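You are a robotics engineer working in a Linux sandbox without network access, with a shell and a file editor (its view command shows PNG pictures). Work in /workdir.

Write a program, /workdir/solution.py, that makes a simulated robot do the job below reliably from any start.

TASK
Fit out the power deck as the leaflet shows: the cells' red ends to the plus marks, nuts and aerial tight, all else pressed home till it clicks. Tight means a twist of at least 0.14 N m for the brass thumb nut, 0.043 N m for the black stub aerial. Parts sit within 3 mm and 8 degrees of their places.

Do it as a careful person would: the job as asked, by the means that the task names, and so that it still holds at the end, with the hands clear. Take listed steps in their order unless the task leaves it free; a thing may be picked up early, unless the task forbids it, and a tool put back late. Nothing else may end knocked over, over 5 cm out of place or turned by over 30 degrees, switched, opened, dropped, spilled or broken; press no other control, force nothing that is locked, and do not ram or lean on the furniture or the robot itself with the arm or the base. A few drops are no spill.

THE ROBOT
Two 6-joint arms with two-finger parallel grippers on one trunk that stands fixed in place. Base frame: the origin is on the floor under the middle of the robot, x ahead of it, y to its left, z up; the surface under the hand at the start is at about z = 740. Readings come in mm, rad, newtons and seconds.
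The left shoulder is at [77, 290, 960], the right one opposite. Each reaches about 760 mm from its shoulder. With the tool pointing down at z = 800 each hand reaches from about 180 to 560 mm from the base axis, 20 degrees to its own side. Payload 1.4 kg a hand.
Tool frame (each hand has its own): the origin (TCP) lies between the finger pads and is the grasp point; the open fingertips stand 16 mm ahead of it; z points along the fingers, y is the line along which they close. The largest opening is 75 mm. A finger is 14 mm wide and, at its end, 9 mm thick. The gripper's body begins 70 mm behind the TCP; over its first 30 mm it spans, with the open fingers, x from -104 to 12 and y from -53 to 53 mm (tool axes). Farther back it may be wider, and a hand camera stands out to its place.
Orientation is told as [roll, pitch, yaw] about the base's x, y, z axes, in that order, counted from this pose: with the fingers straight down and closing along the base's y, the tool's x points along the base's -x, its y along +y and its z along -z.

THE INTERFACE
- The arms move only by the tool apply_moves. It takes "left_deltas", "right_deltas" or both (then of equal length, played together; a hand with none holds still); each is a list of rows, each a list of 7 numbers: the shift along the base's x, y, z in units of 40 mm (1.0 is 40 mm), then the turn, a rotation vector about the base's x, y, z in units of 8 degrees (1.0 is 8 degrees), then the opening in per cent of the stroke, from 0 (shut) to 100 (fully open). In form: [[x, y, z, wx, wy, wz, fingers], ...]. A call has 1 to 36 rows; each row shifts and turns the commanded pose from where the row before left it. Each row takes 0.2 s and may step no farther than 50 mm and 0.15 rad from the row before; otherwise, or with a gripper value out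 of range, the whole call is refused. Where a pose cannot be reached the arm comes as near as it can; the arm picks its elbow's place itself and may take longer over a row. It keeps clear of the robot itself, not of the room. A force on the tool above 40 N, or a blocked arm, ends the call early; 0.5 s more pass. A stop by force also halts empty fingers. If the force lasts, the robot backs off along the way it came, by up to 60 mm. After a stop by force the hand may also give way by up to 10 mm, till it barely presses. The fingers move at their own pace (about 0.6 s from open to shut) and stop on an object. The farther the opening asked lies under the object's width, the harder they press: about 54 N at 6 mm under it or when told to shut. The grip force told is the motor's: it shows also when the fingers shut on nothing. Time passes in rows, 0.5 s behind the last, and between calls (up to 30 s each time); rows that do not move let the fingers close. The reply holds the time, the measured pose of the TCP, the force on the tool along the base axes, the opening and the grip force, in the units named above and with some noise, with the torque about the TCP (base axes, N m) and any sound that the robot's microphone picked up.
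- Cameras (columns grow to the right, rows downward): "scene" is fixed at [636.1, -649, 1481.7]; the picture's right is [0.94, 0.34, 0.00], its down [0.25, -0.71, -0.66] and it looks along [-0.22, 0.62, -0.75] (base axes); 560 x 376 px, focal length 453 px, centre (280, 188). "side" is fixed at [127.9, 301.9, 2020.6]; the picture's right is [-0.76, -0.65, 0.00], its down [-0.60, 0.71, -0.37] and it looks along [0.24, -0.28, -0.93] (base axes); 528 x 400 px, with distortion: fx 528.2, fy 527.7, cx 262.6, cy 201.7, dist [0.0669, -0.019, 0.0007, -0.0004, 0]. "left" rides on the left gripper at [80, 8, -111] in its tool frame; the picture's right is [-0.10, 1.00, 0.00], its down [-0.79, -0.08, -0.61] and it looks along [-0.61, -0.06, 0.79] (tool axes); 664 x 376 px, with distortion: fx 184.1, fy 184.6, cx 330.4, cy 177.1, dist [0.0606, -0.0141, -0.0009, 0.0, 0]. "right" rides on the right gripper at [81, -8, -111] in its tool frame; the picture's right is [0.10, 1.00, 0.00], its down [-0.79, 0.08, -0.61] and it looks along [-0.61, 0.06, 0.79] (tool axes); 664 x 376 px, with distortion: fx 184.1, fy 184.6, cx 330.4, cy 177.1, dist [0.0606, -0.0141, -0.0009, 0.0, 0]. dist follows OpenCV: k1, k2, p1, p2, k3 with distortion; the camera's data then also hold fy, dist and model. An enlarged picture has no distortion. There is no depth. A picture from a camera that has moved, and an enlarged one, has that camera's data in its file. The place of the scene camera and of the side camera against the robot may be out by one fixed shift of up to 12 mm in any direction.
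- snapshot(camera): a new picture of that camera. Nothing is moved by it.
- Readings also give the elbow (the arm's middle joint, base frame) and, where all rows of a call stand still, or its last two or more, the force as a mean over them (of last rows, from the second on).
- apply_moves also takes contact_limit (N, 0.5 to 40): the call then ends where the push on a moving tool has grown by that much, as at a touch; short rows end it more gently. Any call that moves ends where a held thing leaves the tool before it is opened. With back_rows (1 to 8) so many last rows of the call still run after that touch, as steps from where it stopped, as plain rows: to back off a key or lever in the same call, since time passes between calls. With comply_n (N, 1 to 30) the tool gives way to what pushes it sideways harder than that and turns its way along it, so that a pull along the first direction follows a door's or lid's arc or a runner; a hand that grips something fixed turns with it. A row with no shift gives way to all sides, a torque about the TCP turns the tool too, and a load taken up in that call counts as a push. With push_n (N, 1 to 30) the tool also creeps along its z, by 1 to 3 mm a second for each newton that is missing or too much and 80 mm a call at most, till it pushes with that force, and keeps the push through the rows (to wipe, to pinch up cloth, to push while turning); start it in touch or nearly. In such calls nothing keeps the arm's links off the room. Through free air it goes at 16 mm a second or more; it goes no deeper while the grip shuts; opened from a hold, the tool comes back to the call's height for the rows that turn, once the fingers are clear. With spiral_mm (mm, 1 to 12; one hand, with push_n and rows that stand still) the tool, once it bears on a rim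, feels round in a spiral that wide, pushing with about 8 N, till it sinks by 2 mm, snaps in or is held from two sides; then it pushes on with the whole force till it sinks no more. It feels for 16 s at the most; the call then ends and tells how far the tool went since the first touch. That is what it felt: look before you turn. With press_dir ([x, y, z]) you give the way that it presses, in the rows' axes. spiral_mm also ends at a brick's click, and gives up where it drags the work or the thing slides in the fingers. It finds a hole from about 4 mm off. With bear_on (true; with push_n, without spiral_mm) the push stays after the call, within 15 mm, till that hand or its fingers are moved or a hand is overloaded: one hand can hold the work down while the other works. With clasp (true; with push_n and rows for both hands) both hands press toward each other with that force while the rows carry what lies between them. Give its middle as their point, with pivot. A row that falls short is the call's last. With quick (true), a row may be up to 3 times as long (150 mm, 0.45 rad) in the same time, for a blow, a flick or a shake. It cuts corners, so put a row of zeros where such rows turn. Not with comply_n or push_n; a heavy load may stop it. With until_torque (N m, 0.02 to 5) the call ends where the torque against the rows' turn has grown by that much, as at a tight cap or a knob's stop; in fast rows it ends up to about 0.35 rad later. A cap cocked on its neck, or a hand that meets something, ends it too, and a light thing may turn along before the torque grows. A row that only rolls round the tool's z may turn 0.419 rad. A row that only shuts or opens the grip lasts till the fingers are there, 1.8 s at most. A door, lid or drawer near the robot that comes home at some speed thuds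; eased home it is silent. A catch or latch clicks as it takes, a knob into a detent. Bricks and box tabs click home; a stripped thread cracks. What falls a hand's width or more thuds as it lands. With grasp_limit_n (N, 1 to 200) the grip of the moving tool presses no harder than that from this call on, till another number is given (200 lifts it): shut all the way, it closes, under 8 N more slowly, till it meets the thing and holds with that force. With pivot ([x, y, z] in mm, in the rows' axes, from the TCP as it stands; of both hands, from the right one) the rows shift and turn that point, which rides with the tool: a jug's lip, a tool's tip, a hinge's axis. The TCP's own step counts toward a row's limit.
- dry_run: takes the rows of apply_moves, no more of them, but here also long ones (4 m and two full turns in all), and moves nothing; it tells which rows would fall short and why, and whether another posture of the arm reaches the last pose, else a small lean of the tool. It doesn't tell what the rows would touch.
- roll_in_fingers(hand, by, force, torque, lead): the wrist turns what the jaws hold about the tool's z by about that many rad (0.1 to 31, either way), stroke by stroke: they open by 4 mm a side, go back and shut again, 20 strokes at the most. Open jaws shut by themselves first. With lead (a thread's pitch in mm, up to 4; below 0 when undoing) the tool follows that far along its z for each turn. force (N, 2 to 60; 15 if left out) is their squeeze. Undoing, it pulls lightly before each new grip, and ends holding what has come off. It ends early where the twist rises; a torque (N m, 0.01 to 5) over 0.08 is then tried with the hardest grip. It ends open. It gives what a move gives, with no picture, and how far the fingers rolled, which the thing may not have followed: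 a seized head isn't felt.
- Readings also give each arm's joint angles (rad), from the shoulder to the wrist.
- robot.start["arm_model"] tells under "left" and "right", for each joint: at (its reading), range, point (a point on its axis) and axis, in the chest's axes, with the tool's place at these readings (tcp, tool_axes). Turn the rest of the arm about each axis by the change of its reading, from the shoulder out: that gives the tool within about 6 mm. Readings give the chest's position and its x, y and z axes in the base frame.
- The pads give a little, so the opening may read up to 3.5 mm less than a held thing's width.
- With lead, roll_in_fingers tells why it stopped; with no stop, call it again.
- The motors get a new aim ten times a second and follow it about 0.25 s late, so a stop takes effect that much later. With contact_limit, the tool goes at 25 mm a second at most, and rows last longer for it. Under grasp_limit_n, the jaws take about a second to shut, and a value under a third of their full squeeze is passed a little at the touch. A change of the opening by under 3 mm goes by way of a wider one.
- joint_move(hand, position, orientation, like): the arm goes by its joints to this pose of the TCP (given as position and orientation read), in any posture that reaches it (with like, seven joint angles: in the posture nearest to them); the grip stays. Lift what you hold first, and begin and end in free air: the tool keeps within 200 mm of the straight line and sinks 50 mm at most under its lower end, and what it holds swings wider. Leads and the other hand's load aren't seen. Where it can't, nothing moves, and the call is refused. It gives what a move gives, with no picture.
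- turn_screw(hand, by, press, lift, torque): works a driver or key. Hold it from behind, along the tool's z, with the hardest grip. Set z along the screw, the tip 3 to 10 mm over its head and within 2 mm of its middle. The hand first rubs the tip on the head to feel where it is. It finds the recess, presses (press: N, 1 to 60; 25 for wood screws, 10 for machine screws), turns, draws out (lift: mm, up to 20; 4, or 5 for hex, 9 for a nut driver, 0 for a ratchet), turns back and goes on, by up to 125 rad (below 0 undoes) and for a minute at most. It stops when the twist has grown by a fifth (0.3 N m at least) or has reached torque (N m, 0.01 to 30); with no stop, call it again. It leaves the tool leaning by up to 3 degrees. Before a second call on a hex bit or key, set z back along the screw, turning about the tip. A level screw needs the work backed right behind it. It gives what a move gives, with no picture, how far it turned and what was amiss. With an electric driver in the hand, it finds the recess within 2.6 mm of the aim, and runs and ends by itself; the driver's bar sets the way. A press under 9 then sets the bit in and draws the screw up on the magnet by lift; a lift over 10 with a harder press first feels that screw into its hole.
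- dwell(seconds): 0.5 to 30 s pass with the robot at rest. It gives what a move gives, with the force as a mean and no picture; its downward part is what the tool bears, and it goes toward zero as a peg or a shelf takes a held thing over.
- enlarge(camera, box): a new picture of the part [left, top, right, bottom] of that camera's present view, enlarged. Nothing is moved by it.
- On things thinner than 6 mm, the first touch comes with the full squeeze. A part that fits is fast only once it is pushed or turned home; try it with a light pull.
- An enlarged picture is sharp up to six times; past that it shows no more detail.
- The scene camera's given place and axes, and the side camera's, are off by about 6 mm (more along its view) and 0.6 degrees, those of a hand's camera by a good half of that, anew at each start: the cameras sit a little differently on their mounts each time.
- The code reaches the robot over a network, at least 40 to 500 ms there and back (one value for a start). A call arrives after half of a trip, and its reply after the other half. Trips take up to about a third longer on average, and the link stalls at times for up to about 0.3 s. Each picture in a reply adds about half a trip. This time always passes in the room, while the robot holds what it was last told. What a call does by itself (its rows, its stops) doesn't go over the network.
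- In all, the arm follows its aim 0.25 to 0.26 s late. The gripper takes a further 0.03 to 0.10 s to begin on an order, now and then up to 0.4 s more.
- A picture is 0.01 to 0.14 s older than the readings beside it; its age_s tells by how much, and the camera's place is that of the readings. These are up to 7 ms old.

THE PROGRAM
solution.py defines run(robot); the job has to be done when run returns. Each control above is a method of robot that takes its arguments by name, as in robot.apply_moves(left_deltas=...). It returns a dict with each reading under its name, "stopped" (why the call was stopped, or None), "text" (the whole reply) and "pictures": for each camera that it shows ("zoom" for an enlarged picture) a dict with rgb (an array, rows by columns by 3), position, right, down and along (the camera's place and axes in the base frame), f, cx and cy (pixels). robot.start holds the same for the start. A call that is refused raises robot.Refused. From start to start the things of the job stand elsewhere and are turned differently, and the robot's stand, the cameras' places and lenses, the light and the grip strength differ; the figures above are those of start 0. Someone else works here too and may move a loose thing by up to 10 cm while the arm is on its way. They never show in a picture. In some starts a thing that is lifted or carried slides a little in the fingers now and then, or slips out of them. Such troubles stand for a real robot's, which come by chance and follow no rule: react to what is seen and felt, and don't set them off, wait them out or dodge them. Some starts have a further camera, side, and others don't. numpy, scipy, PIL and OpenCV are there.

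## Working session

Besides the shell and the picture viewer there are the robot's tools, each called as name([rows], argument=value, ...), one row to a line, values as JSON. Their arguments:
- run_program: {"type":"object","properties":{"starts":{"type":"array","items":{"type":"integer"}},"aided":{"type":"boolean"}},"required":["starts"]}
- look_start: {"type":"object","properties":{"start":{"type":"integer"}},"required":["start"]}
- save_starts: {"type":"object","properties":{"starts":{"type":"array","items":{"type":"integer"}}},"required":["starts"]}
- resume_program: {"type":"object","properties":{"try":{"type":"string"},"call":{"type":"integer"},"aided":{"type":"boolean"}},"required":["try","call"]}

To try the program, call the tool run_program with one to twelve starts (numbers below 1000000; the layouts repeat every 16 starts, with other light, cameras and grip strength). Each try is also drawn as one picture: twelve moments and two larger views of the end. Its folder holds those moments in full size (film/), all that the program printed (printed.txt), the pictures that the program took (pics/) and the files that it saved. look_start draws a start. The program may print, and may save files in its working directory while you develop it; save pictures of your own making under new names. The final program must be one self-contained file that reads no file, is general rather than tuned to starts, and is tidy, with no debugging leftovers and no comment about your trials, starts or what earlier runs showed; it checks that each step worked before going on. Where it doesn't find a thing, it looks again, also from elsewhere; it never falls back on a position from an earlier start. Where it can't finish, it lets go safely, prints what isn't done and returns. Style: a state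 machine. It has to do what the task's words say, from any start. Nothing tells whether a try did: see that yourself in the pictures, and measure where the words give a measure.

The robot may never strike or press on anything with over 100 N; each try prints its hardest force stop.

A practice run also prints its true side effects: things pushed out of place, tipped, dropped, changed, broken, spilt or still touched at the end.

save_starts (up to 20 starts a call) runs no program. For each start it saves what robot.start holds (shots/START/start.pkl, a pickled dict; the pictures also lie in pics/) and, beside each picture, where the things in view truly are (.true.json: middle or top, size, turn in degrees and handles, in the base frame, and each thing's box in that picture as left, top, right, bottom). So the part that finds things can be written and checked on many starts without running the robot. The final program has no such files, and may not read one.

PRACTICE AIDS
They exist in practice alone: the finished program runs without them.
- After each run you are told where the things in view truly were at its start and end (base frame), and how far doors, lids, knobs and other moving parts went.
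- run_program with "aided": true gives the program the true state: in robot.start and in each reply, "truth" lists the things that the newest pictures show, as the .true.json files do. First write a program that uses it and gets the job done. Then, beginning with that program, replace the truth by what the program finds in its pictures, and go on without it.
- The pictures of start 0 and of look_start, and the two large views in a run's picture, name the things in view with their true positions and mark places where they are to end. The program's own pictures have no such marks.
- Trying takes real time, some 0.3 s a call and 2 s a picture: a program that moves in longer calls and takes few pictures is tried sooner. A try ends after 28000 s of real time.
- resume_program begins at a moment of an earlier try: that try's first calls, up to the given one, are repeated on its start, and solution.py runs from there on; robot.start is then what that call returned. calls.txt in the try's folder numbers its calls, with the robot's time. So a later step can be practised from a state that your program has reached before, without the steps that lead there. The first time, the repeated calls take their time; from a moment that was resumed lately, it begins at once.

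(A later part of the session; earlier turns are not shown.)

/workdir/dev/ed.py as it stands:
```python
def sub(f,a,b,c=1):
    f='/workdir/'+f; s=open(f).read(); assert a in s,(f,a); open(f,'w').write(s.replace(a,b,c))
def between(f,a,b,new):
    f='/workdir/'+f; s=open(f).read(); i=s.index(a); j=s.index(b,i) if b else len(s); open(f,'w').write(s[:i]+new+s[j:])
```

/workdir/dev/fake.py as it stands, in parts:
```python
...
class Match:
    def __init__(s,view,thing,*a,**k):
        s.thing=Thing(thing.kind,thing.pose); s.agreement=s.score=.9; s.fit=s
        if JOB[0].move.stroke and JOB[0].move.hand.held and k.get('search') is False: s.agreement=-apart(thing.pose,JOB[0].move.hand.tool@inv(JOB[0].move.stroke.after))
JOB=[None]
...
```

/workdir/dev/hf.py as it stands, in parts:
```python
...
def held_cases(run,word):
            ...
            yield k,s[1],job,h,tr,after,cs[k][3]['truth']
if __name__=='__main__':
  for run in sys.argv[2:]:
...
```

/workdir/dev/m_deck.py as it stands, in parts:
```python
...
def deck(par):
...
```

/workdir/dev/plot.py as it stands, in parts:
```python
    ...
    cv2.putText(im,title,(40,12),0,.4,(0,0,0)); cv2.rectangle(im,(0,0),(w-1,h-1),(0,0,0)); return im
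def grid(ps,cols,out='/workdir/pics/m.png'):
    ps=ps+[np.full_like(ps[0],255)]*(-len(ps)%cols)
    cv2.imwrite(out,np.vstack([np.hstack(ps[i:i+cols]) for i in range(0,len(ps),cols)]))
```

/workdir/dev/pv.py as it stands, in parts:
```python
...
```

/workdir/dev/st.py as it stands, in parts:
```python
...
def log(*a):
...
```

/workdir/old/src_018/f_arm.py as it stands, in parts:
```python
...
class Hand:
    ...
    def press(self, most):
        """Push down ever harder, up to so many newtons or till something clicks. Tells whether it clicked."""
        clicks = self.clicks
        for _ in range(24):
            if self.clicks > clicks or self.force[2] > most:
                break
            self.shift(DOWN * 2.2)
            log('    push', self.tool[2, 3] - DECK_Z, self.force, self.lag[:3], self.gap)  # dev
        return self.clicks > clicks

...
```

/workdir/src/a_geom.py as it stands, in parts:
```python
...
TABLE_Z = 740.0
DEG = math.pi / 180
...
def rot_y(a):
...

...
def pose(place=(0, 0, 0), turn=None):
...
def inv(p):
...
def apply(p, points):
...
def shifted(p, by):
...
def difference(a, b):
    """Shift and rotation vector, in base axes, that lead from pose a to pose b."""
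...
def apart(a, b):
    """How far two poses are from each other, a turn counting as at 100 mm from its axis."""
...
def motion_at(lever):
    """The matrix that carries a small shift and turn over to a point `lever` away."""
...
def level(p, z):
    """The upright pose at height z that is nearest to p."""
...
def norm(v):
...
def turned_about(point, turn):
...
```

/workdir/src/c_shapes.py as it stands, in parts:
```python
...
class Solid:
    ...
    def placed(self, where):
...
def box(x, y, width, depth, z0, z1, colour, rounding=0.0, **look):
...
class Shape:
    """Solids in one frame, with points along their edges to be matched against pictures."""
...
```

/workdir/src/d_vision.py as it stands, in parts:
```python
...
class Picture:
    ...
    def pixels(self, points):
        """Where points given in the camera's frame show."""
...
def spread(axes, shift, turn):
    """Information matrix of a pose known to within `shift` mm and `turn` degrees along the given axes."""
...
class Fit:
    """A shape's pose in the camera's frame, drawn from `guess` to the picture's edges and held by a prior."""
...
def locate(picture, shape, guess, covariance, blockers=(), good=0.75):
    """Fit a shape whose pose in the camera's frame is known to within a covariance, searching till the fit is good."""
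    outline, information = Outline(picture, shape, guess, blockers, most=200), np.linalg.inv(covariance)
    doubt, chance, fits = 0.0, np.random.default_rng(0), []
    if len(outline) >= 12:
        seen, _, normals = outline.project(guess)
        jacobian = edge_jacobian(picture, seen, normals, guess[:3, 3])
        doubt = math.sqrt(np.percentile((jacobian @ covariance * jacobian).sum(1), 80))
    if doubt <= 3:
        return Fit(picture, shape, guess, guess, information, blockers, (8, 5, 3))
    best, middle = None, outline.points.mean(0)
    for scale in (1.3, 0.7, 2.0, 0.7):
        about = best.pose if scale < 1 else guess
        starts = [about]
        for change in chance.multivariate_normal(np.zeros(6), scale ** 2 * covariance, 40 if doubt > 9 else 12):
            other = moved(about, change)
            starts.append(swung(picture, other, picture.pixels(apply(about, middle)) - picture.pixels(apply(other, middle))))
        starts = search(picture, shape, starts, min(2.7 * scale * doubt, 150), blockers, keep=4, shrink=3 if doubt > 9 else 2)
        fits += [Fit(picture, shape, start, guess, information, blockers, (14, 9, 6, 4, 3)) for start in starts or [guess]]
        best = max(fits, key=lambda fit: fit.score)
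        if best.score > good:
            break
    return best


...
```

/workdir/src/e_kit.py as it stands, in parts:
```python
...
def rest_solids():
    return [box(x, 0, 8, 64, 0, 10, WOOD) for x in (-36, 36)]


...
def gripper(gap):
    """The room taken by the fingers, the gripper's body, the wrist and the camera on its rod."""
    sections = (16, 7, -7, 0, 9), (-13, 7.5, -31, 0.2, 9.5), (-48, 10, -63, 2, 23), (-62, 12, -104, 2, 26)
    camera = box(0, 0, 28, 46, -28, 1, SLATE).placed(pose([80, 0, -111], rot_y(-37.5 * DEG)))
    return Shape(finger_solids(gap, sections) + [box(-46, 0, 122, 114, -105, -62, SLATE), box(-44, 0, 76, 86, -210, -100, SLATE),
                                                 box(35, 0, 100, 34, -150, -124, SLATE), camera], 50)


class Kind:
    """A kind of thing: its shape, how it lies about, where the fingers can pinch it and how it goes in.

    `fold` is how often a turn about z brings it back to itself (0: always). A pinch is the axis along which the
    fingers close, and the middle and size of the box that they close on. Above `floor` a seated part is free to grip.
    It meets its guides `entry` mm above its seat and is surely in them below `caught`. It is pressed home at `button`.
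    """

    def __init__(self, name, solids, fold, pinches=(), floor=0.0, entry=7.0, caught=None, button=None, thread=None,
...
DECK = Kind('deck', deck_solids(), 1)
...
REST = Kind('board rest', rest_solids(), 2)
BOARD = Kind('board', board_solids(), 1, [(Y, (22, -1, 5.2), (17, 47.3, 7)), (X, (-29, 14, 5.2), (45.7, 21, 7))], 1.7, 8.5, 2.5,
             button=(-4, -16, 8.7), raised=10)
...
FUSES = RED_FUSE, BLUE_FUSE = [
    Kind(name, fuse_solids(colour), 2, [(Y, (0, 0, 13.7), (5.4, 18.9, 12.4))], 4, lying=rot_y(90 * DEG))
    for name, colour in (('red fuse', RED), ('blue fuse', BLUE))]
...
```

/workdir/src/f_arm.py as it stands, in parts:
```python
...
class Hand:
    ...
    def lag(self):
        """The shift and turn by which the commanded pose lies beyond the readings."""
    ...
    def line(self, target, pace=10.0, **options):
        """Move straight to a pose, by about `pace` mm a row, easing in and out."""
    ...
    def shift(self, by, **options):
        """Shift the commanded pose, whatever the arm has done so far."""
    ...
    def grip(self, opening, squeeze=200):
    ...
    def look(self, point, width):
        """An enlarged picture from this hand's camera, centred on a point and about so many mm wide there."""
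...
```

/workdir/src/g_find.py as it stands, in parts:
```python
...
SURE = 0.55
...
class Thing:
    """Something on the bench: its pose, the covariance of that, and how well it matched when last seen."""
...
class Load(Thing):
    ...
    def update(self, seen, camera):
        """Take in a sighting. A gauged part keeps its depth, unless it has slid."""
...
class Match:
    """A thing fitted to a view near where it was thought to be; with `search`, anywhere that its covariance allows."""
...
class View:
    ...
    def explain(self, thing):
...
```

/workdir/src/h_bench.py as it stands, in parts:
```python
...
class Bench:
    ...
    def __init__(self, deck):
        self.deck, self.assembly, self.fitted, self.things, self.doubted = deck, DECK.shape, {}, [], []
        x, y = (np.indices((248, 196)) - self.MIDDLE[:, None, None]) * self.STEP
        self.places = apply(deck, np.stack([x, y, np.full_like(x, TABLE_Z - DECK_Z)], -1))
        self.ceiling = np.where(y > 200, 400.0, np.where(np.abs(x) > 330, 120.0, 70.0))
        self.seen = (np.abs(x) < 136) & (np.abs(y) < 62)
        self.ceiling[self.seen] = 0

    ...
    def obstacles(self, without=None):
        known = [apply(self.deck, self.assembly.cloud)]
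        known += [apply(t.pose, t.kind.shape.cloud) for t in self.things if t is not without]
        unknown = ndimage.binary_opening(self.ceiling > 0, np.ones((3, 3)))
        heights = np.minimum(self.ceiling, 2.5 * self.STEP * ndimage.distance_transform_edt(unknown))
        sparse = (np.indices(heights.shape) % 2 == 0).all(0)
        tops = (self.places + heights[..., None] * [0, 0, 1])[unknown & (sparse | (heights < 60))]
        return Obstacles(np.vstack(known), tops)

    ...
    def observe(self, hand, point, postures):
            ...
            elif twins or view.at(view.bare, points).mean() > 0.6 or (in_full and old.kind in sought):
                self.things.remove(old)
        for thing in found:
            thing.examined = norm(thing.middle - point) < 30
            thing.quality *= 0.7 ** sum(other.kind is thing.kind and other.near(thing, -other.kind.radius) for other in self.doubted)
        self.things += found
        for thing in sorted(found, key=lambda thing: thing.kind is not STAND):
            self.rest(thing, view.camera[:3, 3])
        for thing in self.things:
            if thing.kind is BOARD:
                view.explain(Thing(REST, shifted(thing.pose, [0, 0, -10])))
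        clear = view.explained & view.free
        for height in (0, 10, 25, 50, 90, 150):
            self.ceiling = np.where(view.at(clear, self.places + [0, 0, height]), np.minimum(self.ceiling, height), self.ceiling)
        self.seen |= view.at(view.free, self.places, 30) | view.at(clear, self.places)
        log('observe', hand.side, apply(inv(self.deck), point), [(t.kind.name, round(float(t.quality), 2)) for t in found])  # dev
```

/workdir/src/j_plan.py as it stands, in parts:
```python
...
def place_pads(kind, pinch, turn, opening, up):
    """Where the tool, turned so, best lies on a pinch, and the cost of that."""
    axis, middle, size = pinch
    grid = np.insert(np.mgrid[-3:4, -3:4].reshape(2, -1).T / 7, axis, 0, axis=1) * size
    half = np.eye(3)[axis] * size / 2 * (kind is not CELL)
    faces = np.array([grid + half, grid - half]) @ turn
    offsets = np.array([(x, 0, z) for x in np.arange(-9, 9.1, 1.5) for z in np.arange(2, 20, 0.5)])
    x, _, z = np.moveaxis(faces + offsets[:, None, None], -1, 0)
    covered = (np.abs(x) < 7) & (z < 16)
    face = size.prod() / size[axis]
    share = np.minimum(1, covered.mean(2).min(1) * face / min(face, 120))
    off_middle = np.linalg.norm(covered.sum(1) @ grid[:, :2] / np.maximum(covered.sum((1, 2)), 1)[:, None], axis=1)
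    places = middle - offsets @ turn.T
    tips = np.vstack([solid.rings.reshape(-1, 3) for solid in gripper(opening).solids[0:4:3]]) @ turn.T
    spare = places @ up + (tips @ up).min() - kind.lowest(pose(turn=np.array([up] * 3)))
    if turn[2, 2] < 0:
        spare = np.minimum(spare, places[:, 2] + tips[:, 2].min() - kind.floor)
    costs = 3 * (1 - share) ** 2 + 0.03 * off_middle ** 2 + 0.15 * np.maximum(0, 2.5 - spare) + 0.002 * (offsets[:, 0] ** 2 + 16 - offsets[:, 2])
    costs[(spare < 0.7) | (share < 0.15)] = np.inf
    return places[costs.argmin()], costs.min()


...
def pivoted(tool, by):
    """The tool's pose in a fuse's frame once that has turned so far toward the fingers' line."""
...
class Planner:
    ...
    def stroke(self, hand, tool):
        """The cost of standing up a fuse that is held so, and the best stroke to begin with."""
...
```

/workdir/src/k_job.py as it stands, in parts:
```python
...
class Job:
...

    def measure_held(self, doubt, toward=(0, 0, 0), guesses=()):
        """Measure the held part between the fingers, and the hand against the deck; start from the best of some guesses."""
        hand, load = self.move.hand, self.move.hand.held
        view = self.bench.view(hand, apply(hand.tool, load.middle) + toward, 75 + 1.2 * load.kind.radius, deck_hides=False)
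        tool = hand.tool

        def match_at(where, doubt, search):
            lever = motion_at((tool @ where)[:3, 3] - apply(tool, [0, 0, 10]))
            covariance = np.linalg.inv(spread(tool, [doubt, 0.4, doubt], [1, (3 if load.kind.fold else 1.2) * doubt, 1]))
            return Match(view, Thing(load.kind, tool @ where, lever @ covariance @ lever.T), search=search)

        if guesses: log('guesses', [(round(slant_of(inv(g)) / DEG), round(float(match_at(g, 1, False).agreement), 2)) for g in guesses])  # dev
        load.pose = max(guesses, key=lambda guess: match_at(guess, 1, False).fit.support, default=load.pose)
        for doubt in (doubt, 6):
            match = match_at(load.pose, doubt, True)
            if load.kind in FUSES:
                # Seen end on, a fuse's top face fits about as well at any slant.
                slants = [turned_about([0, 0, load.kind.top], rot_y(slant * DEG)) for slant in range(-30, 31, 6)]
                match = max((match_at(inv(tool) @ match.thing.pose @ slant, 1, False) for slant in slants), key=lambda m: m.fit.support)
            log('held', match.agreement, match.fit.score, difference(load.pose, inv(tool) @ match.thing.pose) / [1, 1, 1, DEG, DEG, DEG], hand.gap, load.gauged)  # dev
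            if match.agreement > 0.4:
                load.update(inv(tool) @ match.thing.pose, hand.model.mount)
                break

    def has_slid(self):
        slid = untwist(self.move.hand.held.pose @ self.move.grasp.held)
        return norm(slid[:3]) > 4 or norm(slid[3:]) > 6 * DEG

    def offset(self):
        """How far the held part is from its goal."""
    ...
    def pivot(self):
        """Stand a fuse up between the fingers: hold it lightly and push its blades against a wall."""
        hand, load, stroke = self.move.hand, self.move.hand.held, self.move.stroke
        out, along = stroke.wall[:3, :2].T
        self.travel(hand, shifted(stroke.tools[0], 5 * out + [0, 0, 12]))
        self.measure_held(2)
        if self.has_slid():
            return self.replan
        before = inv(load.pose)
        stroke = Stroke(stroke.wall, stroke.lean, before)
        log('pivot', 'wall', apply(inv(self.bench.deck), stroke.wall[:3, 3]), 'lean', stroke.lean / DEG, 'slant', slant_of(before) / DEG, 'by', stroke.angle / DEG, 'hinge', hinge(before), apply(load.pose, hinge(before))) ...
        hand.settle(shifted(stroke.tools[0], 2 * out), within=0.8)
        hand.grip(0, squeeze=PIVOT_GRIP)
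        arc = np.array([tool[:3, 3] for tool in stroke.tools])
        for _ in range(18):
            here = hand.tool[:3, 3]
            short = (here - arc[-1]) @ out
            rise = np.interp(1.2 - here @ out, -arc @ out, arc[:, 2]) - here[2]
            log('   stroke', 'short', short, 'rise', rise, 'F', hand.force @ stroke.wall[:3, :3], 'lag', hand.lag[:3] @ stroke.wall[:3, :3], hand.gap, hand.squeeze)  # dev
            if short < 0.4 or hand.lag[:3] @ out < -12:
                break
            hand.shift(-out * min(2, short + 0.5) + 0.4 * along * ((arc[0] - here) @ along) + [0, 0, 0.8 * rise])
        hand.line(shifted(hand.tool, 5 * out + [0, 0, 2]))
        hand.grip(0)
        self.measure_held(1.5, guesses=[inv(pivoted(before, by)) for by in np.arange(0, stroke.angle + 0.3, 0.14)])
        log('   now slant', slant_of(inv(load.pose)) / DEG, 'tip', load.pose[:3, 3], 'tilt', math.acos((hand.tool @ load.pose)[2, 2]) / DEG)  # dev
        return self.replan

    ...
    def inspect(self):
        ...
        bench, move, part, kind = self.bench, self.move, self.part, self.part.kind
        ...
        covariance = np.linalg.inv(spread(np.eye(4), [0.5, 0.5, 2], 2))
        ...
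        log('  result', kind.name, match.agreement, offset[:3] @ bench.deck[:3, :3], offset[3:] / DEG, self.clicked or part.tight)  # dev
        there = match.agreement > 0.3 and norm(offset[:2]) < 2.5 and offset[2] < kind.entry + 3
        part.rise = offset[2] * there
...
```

```bash
cd /workdir && python3 - <<'E'
exec(open('dev/ed.py').read())
between('src/e_kit.py','''    sections = (16, 7, -7, 0, 9), (-13, 7.5''','''class Kind''','''    steps = (16, 4.5, 7, -7, 9), (4.5, -13, 7.5, -31, 9.5), (-13, -48, 10, -63, 23), (-48, -62, 12, -104, 26)
    fingers = [box((front + back) / 2, s * (gap + thick) / 2, front - back, thick, start, end, SLATE)
               for end, start, front, back, thick in steps for s in (1, -1)]
    camera = box(0, 0, 28, 46, -28, 1, SLATE).placed(pose([80, 0, -111], rot_y(-37.5 * DEG)))
    return Shape(fingers + [box(-46, 0, 122, 114, -105, -62, SLATE), box(-44, 0, 76, 86, -210, -100, SLATE),
                            box(35, 0, 100, 34, -150, -124, SLATE), camera], 50)


''')
sub('src/j_plan.py','gripper(opening).solids[0:4:3]','gripper(opening).solids[:4]')
E
export OPENBLAS_NUM_THREADS=1; python3 dev/pv.py 3 019_start81 019_start83 019_start85 019_start88; (python3 dev/fake.py 0 1 2 3 4 5 6 7 > /tmp/f1.txt 2>&1 & python3 dev/fake.py 8 9 10 11 12 13 14 15 > /tmp/f2.txt 2>&1; wait); cat /tmp/f1.txt /tmp/f2.txt
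```

```text
81 129 blue wall 106 -55 -3 lean 45 slant 49 by 45 | true [(45, 758.0)] -> [(3, 745.0)] est 36 30 | short -0.88 F 4.57 lag -7.67 grip 5.4
81 149 blue wall 0 -55 -3 lean 35 slant 38 by 35 | true [(8, 754.0)] -> [(5, 747.0)] est 10 6 | short 0.38 F 3.96 lag -3.96 grip 6.1
81 169 blue wall 0 -55 -3 lean 25 slant 31 by 25 | true [(7, 762.0)] -> [(3, 752.0)] est 35 28 | short 0.34 F 2.48 lag -0.16 grip 6.1
81 273 red wall 106 -55 -3 lean 35 slant 41 by 35 | true [(35, 759.0)] -> [(5, 746.0)] est 33 25 | short -0.47 F 6.02 lag -8.04 grip 5.7
81 292 red wall 0 -55 -3 lean 25 slant 31 by 25 | true [(5, 756.0)] -> [(4, 745.0)] est 39 31 | short -0.19 F 3.08 lag -5.32 grip 5.8
81 307 red wall 0 -55 -3 lean 35 slant 39 by 35 | true [(8, 755.0)] -> [(8, 748.0)] est 31 25 | short 0.03 F 2.09 lag -7.18 grip 4.4
83 109 blue wall 106 -55 -3 lean 45 slant 50 by 45 | true [(44, 756.0)] -> [(8, 744.0)] est 32 25 | short -0.61 F 4.1 lag -11.24 grip 4.2
83 128 blue wall 115 -46 -3 lean 25 slant 32 by 25 | true [(9, 755.0)] -> [(6, 746.0)] est 35 27 | short 0.33 F 3.2 lag -3.94 grip 5.1
83 142 blue wall 115 -46 -3 lean 35 slant 32 by 32 | true [(13, 753.0)] -> [(10, 747.0)] est 14 16 | short 0.4 F 1.7 lag -5.66 grip 5.5
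83 284 red wall -115 46 -1 lean 55 slant 82 by 55 | true [(49, 755.0)] -> [(44, 750.0)] est 80 51 | short 9.07 F 5.6 lag -12.15 grip 5.9
83 301 red wall -115 -46 -1 lean 55 slant 80 by 55 | true [(48, 758.0)] -> [(45, 751.0)] est 13 14 | short 9.66 F 4.4 lag -12.36 grip 5.0
83 320 red wall -115 -46 -3 lean 55 slant 66 by 55 | true [(65, 759.0)] -> [(59, 749.0)] est 49 35 | short 10.04 F 5.4 lag -13.19 grip 4.9
85 104 blue wall 106 -55 -3 lean 45 slant 47 by 45 | true [(46, 756.0)] -> [(1, 744.0)] est 31 27 | short -0.76 F 6.63 lag -11.28 grip 4.3
85 125 blue wall 0 -55 -3 lean 45 slant 50 by 45 | true [(1, 752.0)] -> [(0, 746.0)] est 35 30 | short -0.07 F 2.88 lag -0.82 grip 6.2
85 140 blue wall 0 -55 -3 lean 35 slant 34 by 34 | true [(5, 757.0)] -> [(4, 748.0)] est 4 5 | short -0.45 F 3.68 lag -3.17 grip 6.6
85 215 red wall 115 -46 -3 lean 35 slant 40 by 35 | true [(35, 757.0)] -> [(11, 747.0)] est 31 23 | short 0.05 F 4.94 lag -10.35 grip 7.3
85 232 red wall 115 -46 -3 lean 25 slant 30 by 25 | true [(12, 754.0)] -> [(7, 746.0)] est 30 23 | short -0.34 F 3.74 lag -5.5 grip 6.4
85 247 red wall 115 -46 -3 lean 25 slant 30 by 25 | true [(8, 754.0)] -> [(7, 746.0)] est 30 24 | short 0.37 F 3.61 lag -3.88 grip 7.0
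88 236 red wall 106 -55 -3 lean 45 slant 49 by 45 | true [(46, 758.0)] -> [(4, 749.0)] est 31 25 | short -1.41 F 4.55 lag -9.14 grip 6.2
88 256 red wall 106 -55 -3 lean 25 slant 31 by 25 | true [(4, 757.0)] -> [(4, 751.0)] est 31 25 | short 0.32 F 4.22 lag -2.16 grip 6.9
88 273 red wall 106 -55 -3 lean 25 slant 31 by 25 | true [(4, 757.0)] -> [(4, 748.0)] est 32 25 | short -0.21 F 3.51 lag -0.78 grip 6.5
Traceback (most recent call last):
  File "/workdir/dev/fake.py", line 73, in <module>
    r,job=world(n); t=time.time(); go(r,job); print(n,'\n'.join(OUT) if os.environ.get('V') else brief(),'calls',r.calls,'rows',r.rows,'t',round(r.r['t']),job.failure,len(job.empty_seats),'%.0fs'%(time.time()-t),flush=True)
                                   ~~^^^^^^^
  File "/workdir/dev/fake.py", line 62, in go
    try: state=state()
               ~~~~~^^
  File "/workdir/src/k_job.py", line 384, in put_down
    self.measure_held(2)
    ~~~~~~~~~~~~~~~~~^^^
  File "/workdir/src/k_job.py", line 125, in measure_held
    match = max((match_at(inv(tool) @ match.thing.pose @ slant, 1, False) for slant in slants), key=lambda m: m.fit.support)
  File "/workdir/src/k_job.py", line 125, in <lambda>
    match = max((match_at(inv(tool) @ match.thing.pose @ slant, 1, False) for slant in slants), key=lambda m: m.fit.support)
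                                                                                                              ^^^^^^^^^^^^^
AttributeError: 'Match' object has no attribute 'support'
Traceback (most recent call last):
  File "/workdir/dev/fake.py", line 73, in <module>
    r,job=world(n); t=time.time(); go(r,job); print(n,'\n'.join(OUT) if os.environ.get('V') else brief(),'calls',r.calls,'rows',r.rows,'t',round(r.r['t']),job.failure,len(job.empty_seats),'%.0fs'%(time.time()-t),flush=True)
                                   ~~^^^^^^^
  File "/workdir/dev/fake.py", line 62, in go
    try: state=state()
               ~~~~~^^
  File "/workdir/src/k_job.py", line 384, in put_down
    self.measure_held(2)
    ~~~~~~~~~~~~~~~~~^^^
  File "/workdir/src/k_job.py", line 125, in measure_held
    match = max((match_at(inv(tool) @ match.thing.pose @ slant, 1, False) for slant in slants), key=lambda m: m.fit.support)
  File "/workdir/src/k_job.py", line 125, in <lambda>
    match = max((match_at(inv(tool) @ match.thing.pose @ slant, 1, False) for slant in slants), key=lambda m: m.fit.support)
                                                                                                              ^^^^^^^^^^^^^
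AttributeError: 'Match' object has no attribute 'support'
```

```bash
cd /workdir && cat > dev/fv.py <<'E'
exec(open('/workdir/dev/hf.py').read().split("if __name__")[0])
ims=[]
for run,ks in (('019_start81',(129,273)),('019_start83',(109,)),('019_start85',(104,215)),('019_start88',(236,))):
    got=0
    for k,state,job,h,tr,after,_ in held_cases(run,'fuse'):
        if any(k0-1<=k<k0+22 for k0 in ks) and (after or any(abs(k-k0)<=1 for k0 in ks)):
            p=h.look(); c=p.pixels(apply(inv(h.model.mount),[0,0,13])).astype(int); s=p.f/ 1100
            w,hh=int(150*s),int(110*s)
            im=cv2.resize(p.rgb[max(c[1]-hh,0):c[1]+hh,c[0]-w:c[0]+w].clip(0,255).astype(np.uint8),(400,293),interpolation=cv2.INTER_CUBIC)
            cv2.putText(im,'%s %d %s'%(run[-2:],k,tr[0]['tilt'] if tr else ''),(5,20),0,.6,(255,255,0),2); ims.append(im)
ims=ims[:12]; ims+=[ims[0]*0]*(-len(ims)%4)
cv2.imwrite('/workdir/pics/m.png',np.vstack([np.hstack(ims[i:i+4]) for i in range(0,len(ims),4)])[:,:,::-1])
E
OPENBLAS_NUM_THREADS=1 python3 dev/fv.py
```

```text
(no output)
```

View /workdir/pics/m.png

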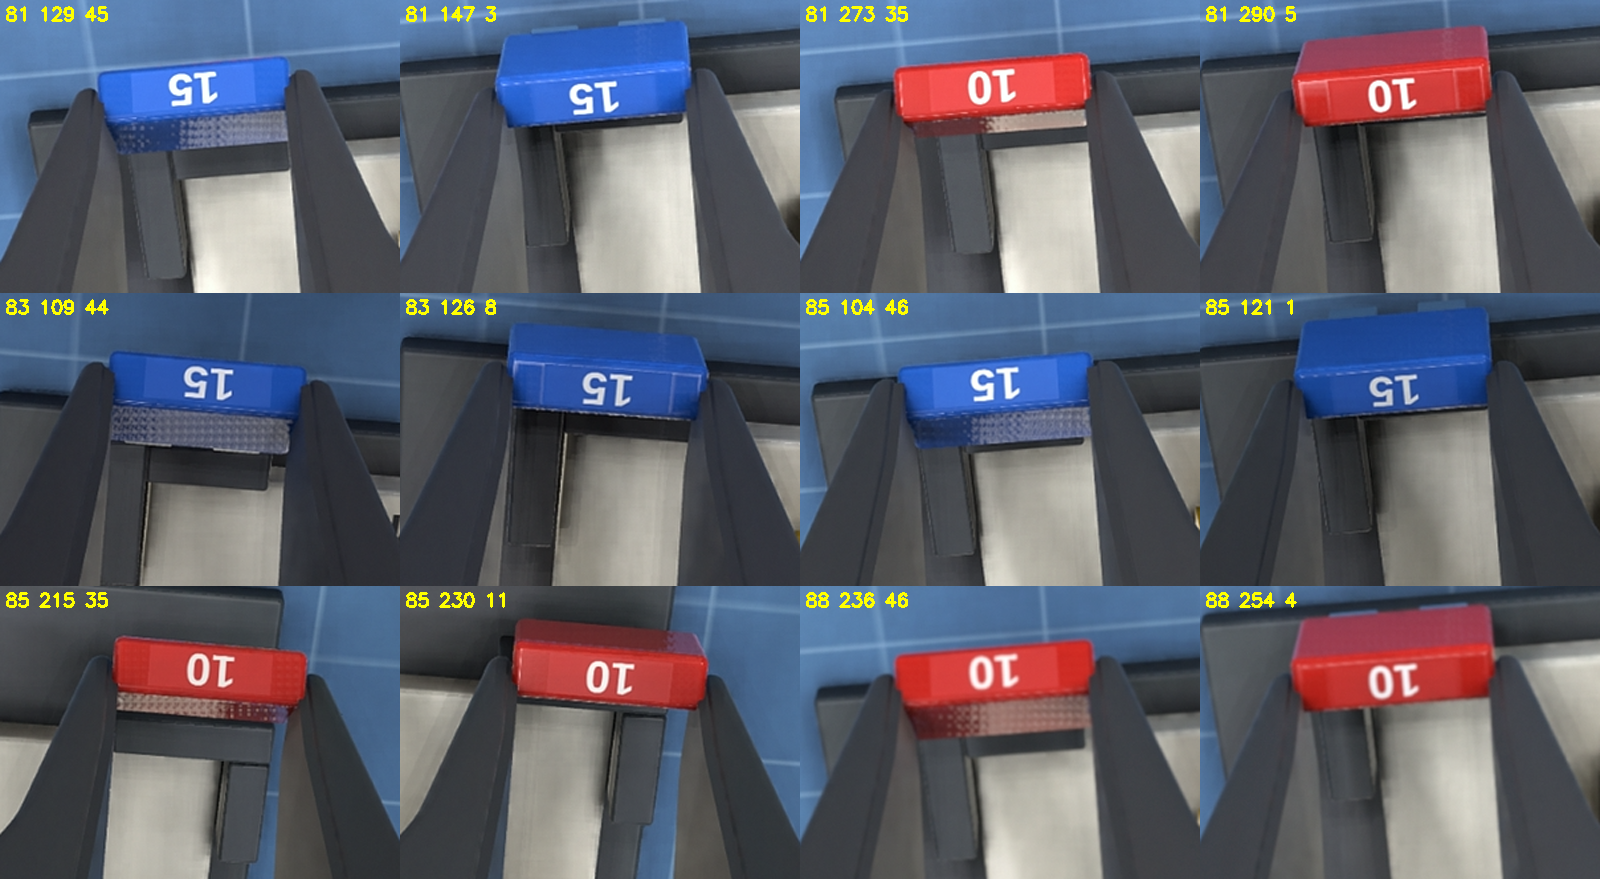

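```bash
cd /workdir && python3 - <<'E'
exec(open('dev/ed.py').read())
between('src/k_job.py','    def measure_held(','    def has_slid','''    def measure_held(self, doubt, toward=(0, 0, 0), guesses=()):
        """Measure the held part between the fingers, near one of some guesses, and the hand against the deck."""
        hand, load = self.move.hand, self.move.hand.held
        view = self.bench.view(hand, apply(hand.tool, load.middle) + toward, 75 + 1.2 * load.kind.radius, deck_hides=False)
        tool, fuse = hand.tool, load.kind in FUSES

        def match_at(where, doubt):
            lever = motion_at((tool @ where)[:3, 3] - apply(tool, [0, 0, 10]))
            turn = 2 if fuse else (3 if load.kind.fold else 1.2) * doubt
            covariance = np.linalg.inv(spread(tool, [doubt, 0.4, doubt], [1, turn, 1]))
            return Match(view, Thing(load.kind, tool @ where, lever @ covariance @ lever.T), search=True)

        # A fuse's top face fits at any slant, so its slants are tried one by one and weighed by how many edges they explain.
        slants = [load.pose @ turned_about(load.kind.middle, rot_y(slant * DEG)) for slant in range(-30, 31, 6) if fuse]
        for doubt, guesses in ((doubt, guesses), (6, slants)):
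            match = max((match_at(guess, doubt) for guess in guesses or [load.pose]), key=lambda match: match.fit.support)
            log('held', match.agreement, match.fit.score, difference(load.pose, inv(tool) @ match.thing.pose) / [1, 1, 1, DEG, DEG, DEG], hand.gap, load.gauged)  # dev
            if match.agreement > 0.4:
                load.update(inv(tool) @ match.thing.pose, hand.model.mount)
                break

''')
sub('src/d_vision.py','best = max(fits, key=lambda fit: fit.score)','best = max(fits, key=lambda fit: fit.support)')
E
cat > dev/hg.py <<'E'
# fuse slant measurement from priors near the truth
exec(open('/workdir/dev/hf.py').read().split("if __name__")[0])
rng=np.random.default_rng(0); LO=int(os.environ.get('LO',-8)); HI=int(os.environ.get('HI',16))
for run in sys.argv[1:]:
    out=[];E=[]
    for k,state,job,h,tr,after,_ in held_cases(run,'fuse'):
        if not tr: continue
        v=job.bench.view; V=[]
        job.bench.view=lambda *a,**kw:V[0] if V else (V.append(v(*a,**kw)) or V[0])
        p0=h.held.pose
        if after: p0=inv(pivoted(inv(p0),job.move.stroke.angle))
        h.held.pose=p0; h.held.gauged=False; job.measure_held(2,guesses=[p0@turned_about([0,0,19.9],rot_y(a*DEG)) for a in (-25,0,25)]); p0=h.held.pose
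        tilt=lambda p:math.acos(min(1,(h.tool@p)[2,2]))/DEG
        # reference: same top face, true tilt, on the side where the tool's slant is larger
        C=[p0@turned_about([0,0,19.9],rot_y(a*DEG)) for a in np.arange(-50,50,.5)]; T=np.array([tilt(c) for c in C]); i0=T.argmin()
        two=[C[s][np.abs(T[s]-tr[0]['tilt']).argmin()] for s in (slice(0,i0+1),slice(i0,None))]
        def sup(c):
            g=inv(h.model.mount)@c; return Fit(V[0].picture,h.held.kind.shape,g,g,spread(g,1,.3),V[0].blockers).support
        ref=max(two,key=sup); sg=1 if ref[0,2]>0 else -1
        sl=lambda p:math.atan2(p[0,2],-p[2,2])/DEG
        res=[]
        for rep in range(2):
            turn=lambda p,a:turned_about(apply(p,[0,0,16]),rot_y(-a*DEG))@p
            if after: g=shifted(turn(ref,-rng.uniform(-3,10)),rng.normal(0,[1,.2,1])); G=[turn(g,a) for a in range(LO,HI+1,4)]
            else: g=shifted(turn(ref,rng.normal(0,2)),rng.normal(0,[.7,.2,.7])); G=()
            h.held.pose=g; job.measure_held(1.5,guesses=G); e=sl(h.held.pose)-sl(ref); E.append((after,e,(h.held.pose-ref)[0,3])); res.append('%.0f'%e)
        if max(abs(float(r)) for r in res)>3.5: out.append('%d%s(%.0f):%s'%(k,'*'*after,sl(ref),','.join(res)))
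    E=np.array(E); print(run,*['%s n %d mean %.1f sd %.1f;'%(n,m.sum(),E[m,1].mean(),E[m,1].std()) for n,m in (('after',E[:,0]>0),('other',E[:,0]==0))],' '.join(out),flush=True)
E
export OPENBLAS_NUM_THREADS=1; time (python3 dev/hg.py 019_start81 019_start83 & python3 dev/hg.py 019_start85 019_start88; wait)
```

```text
019_start85 after n 28 mean -1.0 sd 1.9; other n 40 mean 0.3 sd 2.1; 123(5):4,4 125(7):-5,-1 138*(5):1,-5 158(4):6,5 215(41):-1,-5 230*(19):-6,-6
019_start81 after n 40 mean 0.1 sd 4.0; other n 54 mean 0.5 sd 2.1; 106(-97):-2,-4 194*(10):-4,-0 206*(9):6,7 208(9):4,-6 219*(9):-9,-8 221(8):6,5 236*(-0):5,5 252*(10):-3,17 254(10):5,6
019_start88 after n 14 mean 0.8 sd 1.3; other n 28 mean 0.9 sd 1.6; 351(11):7,-0
Still running in the background as job /tmp/bash_jobs.1000/b3441f26d2b3 (pid 8495).
```

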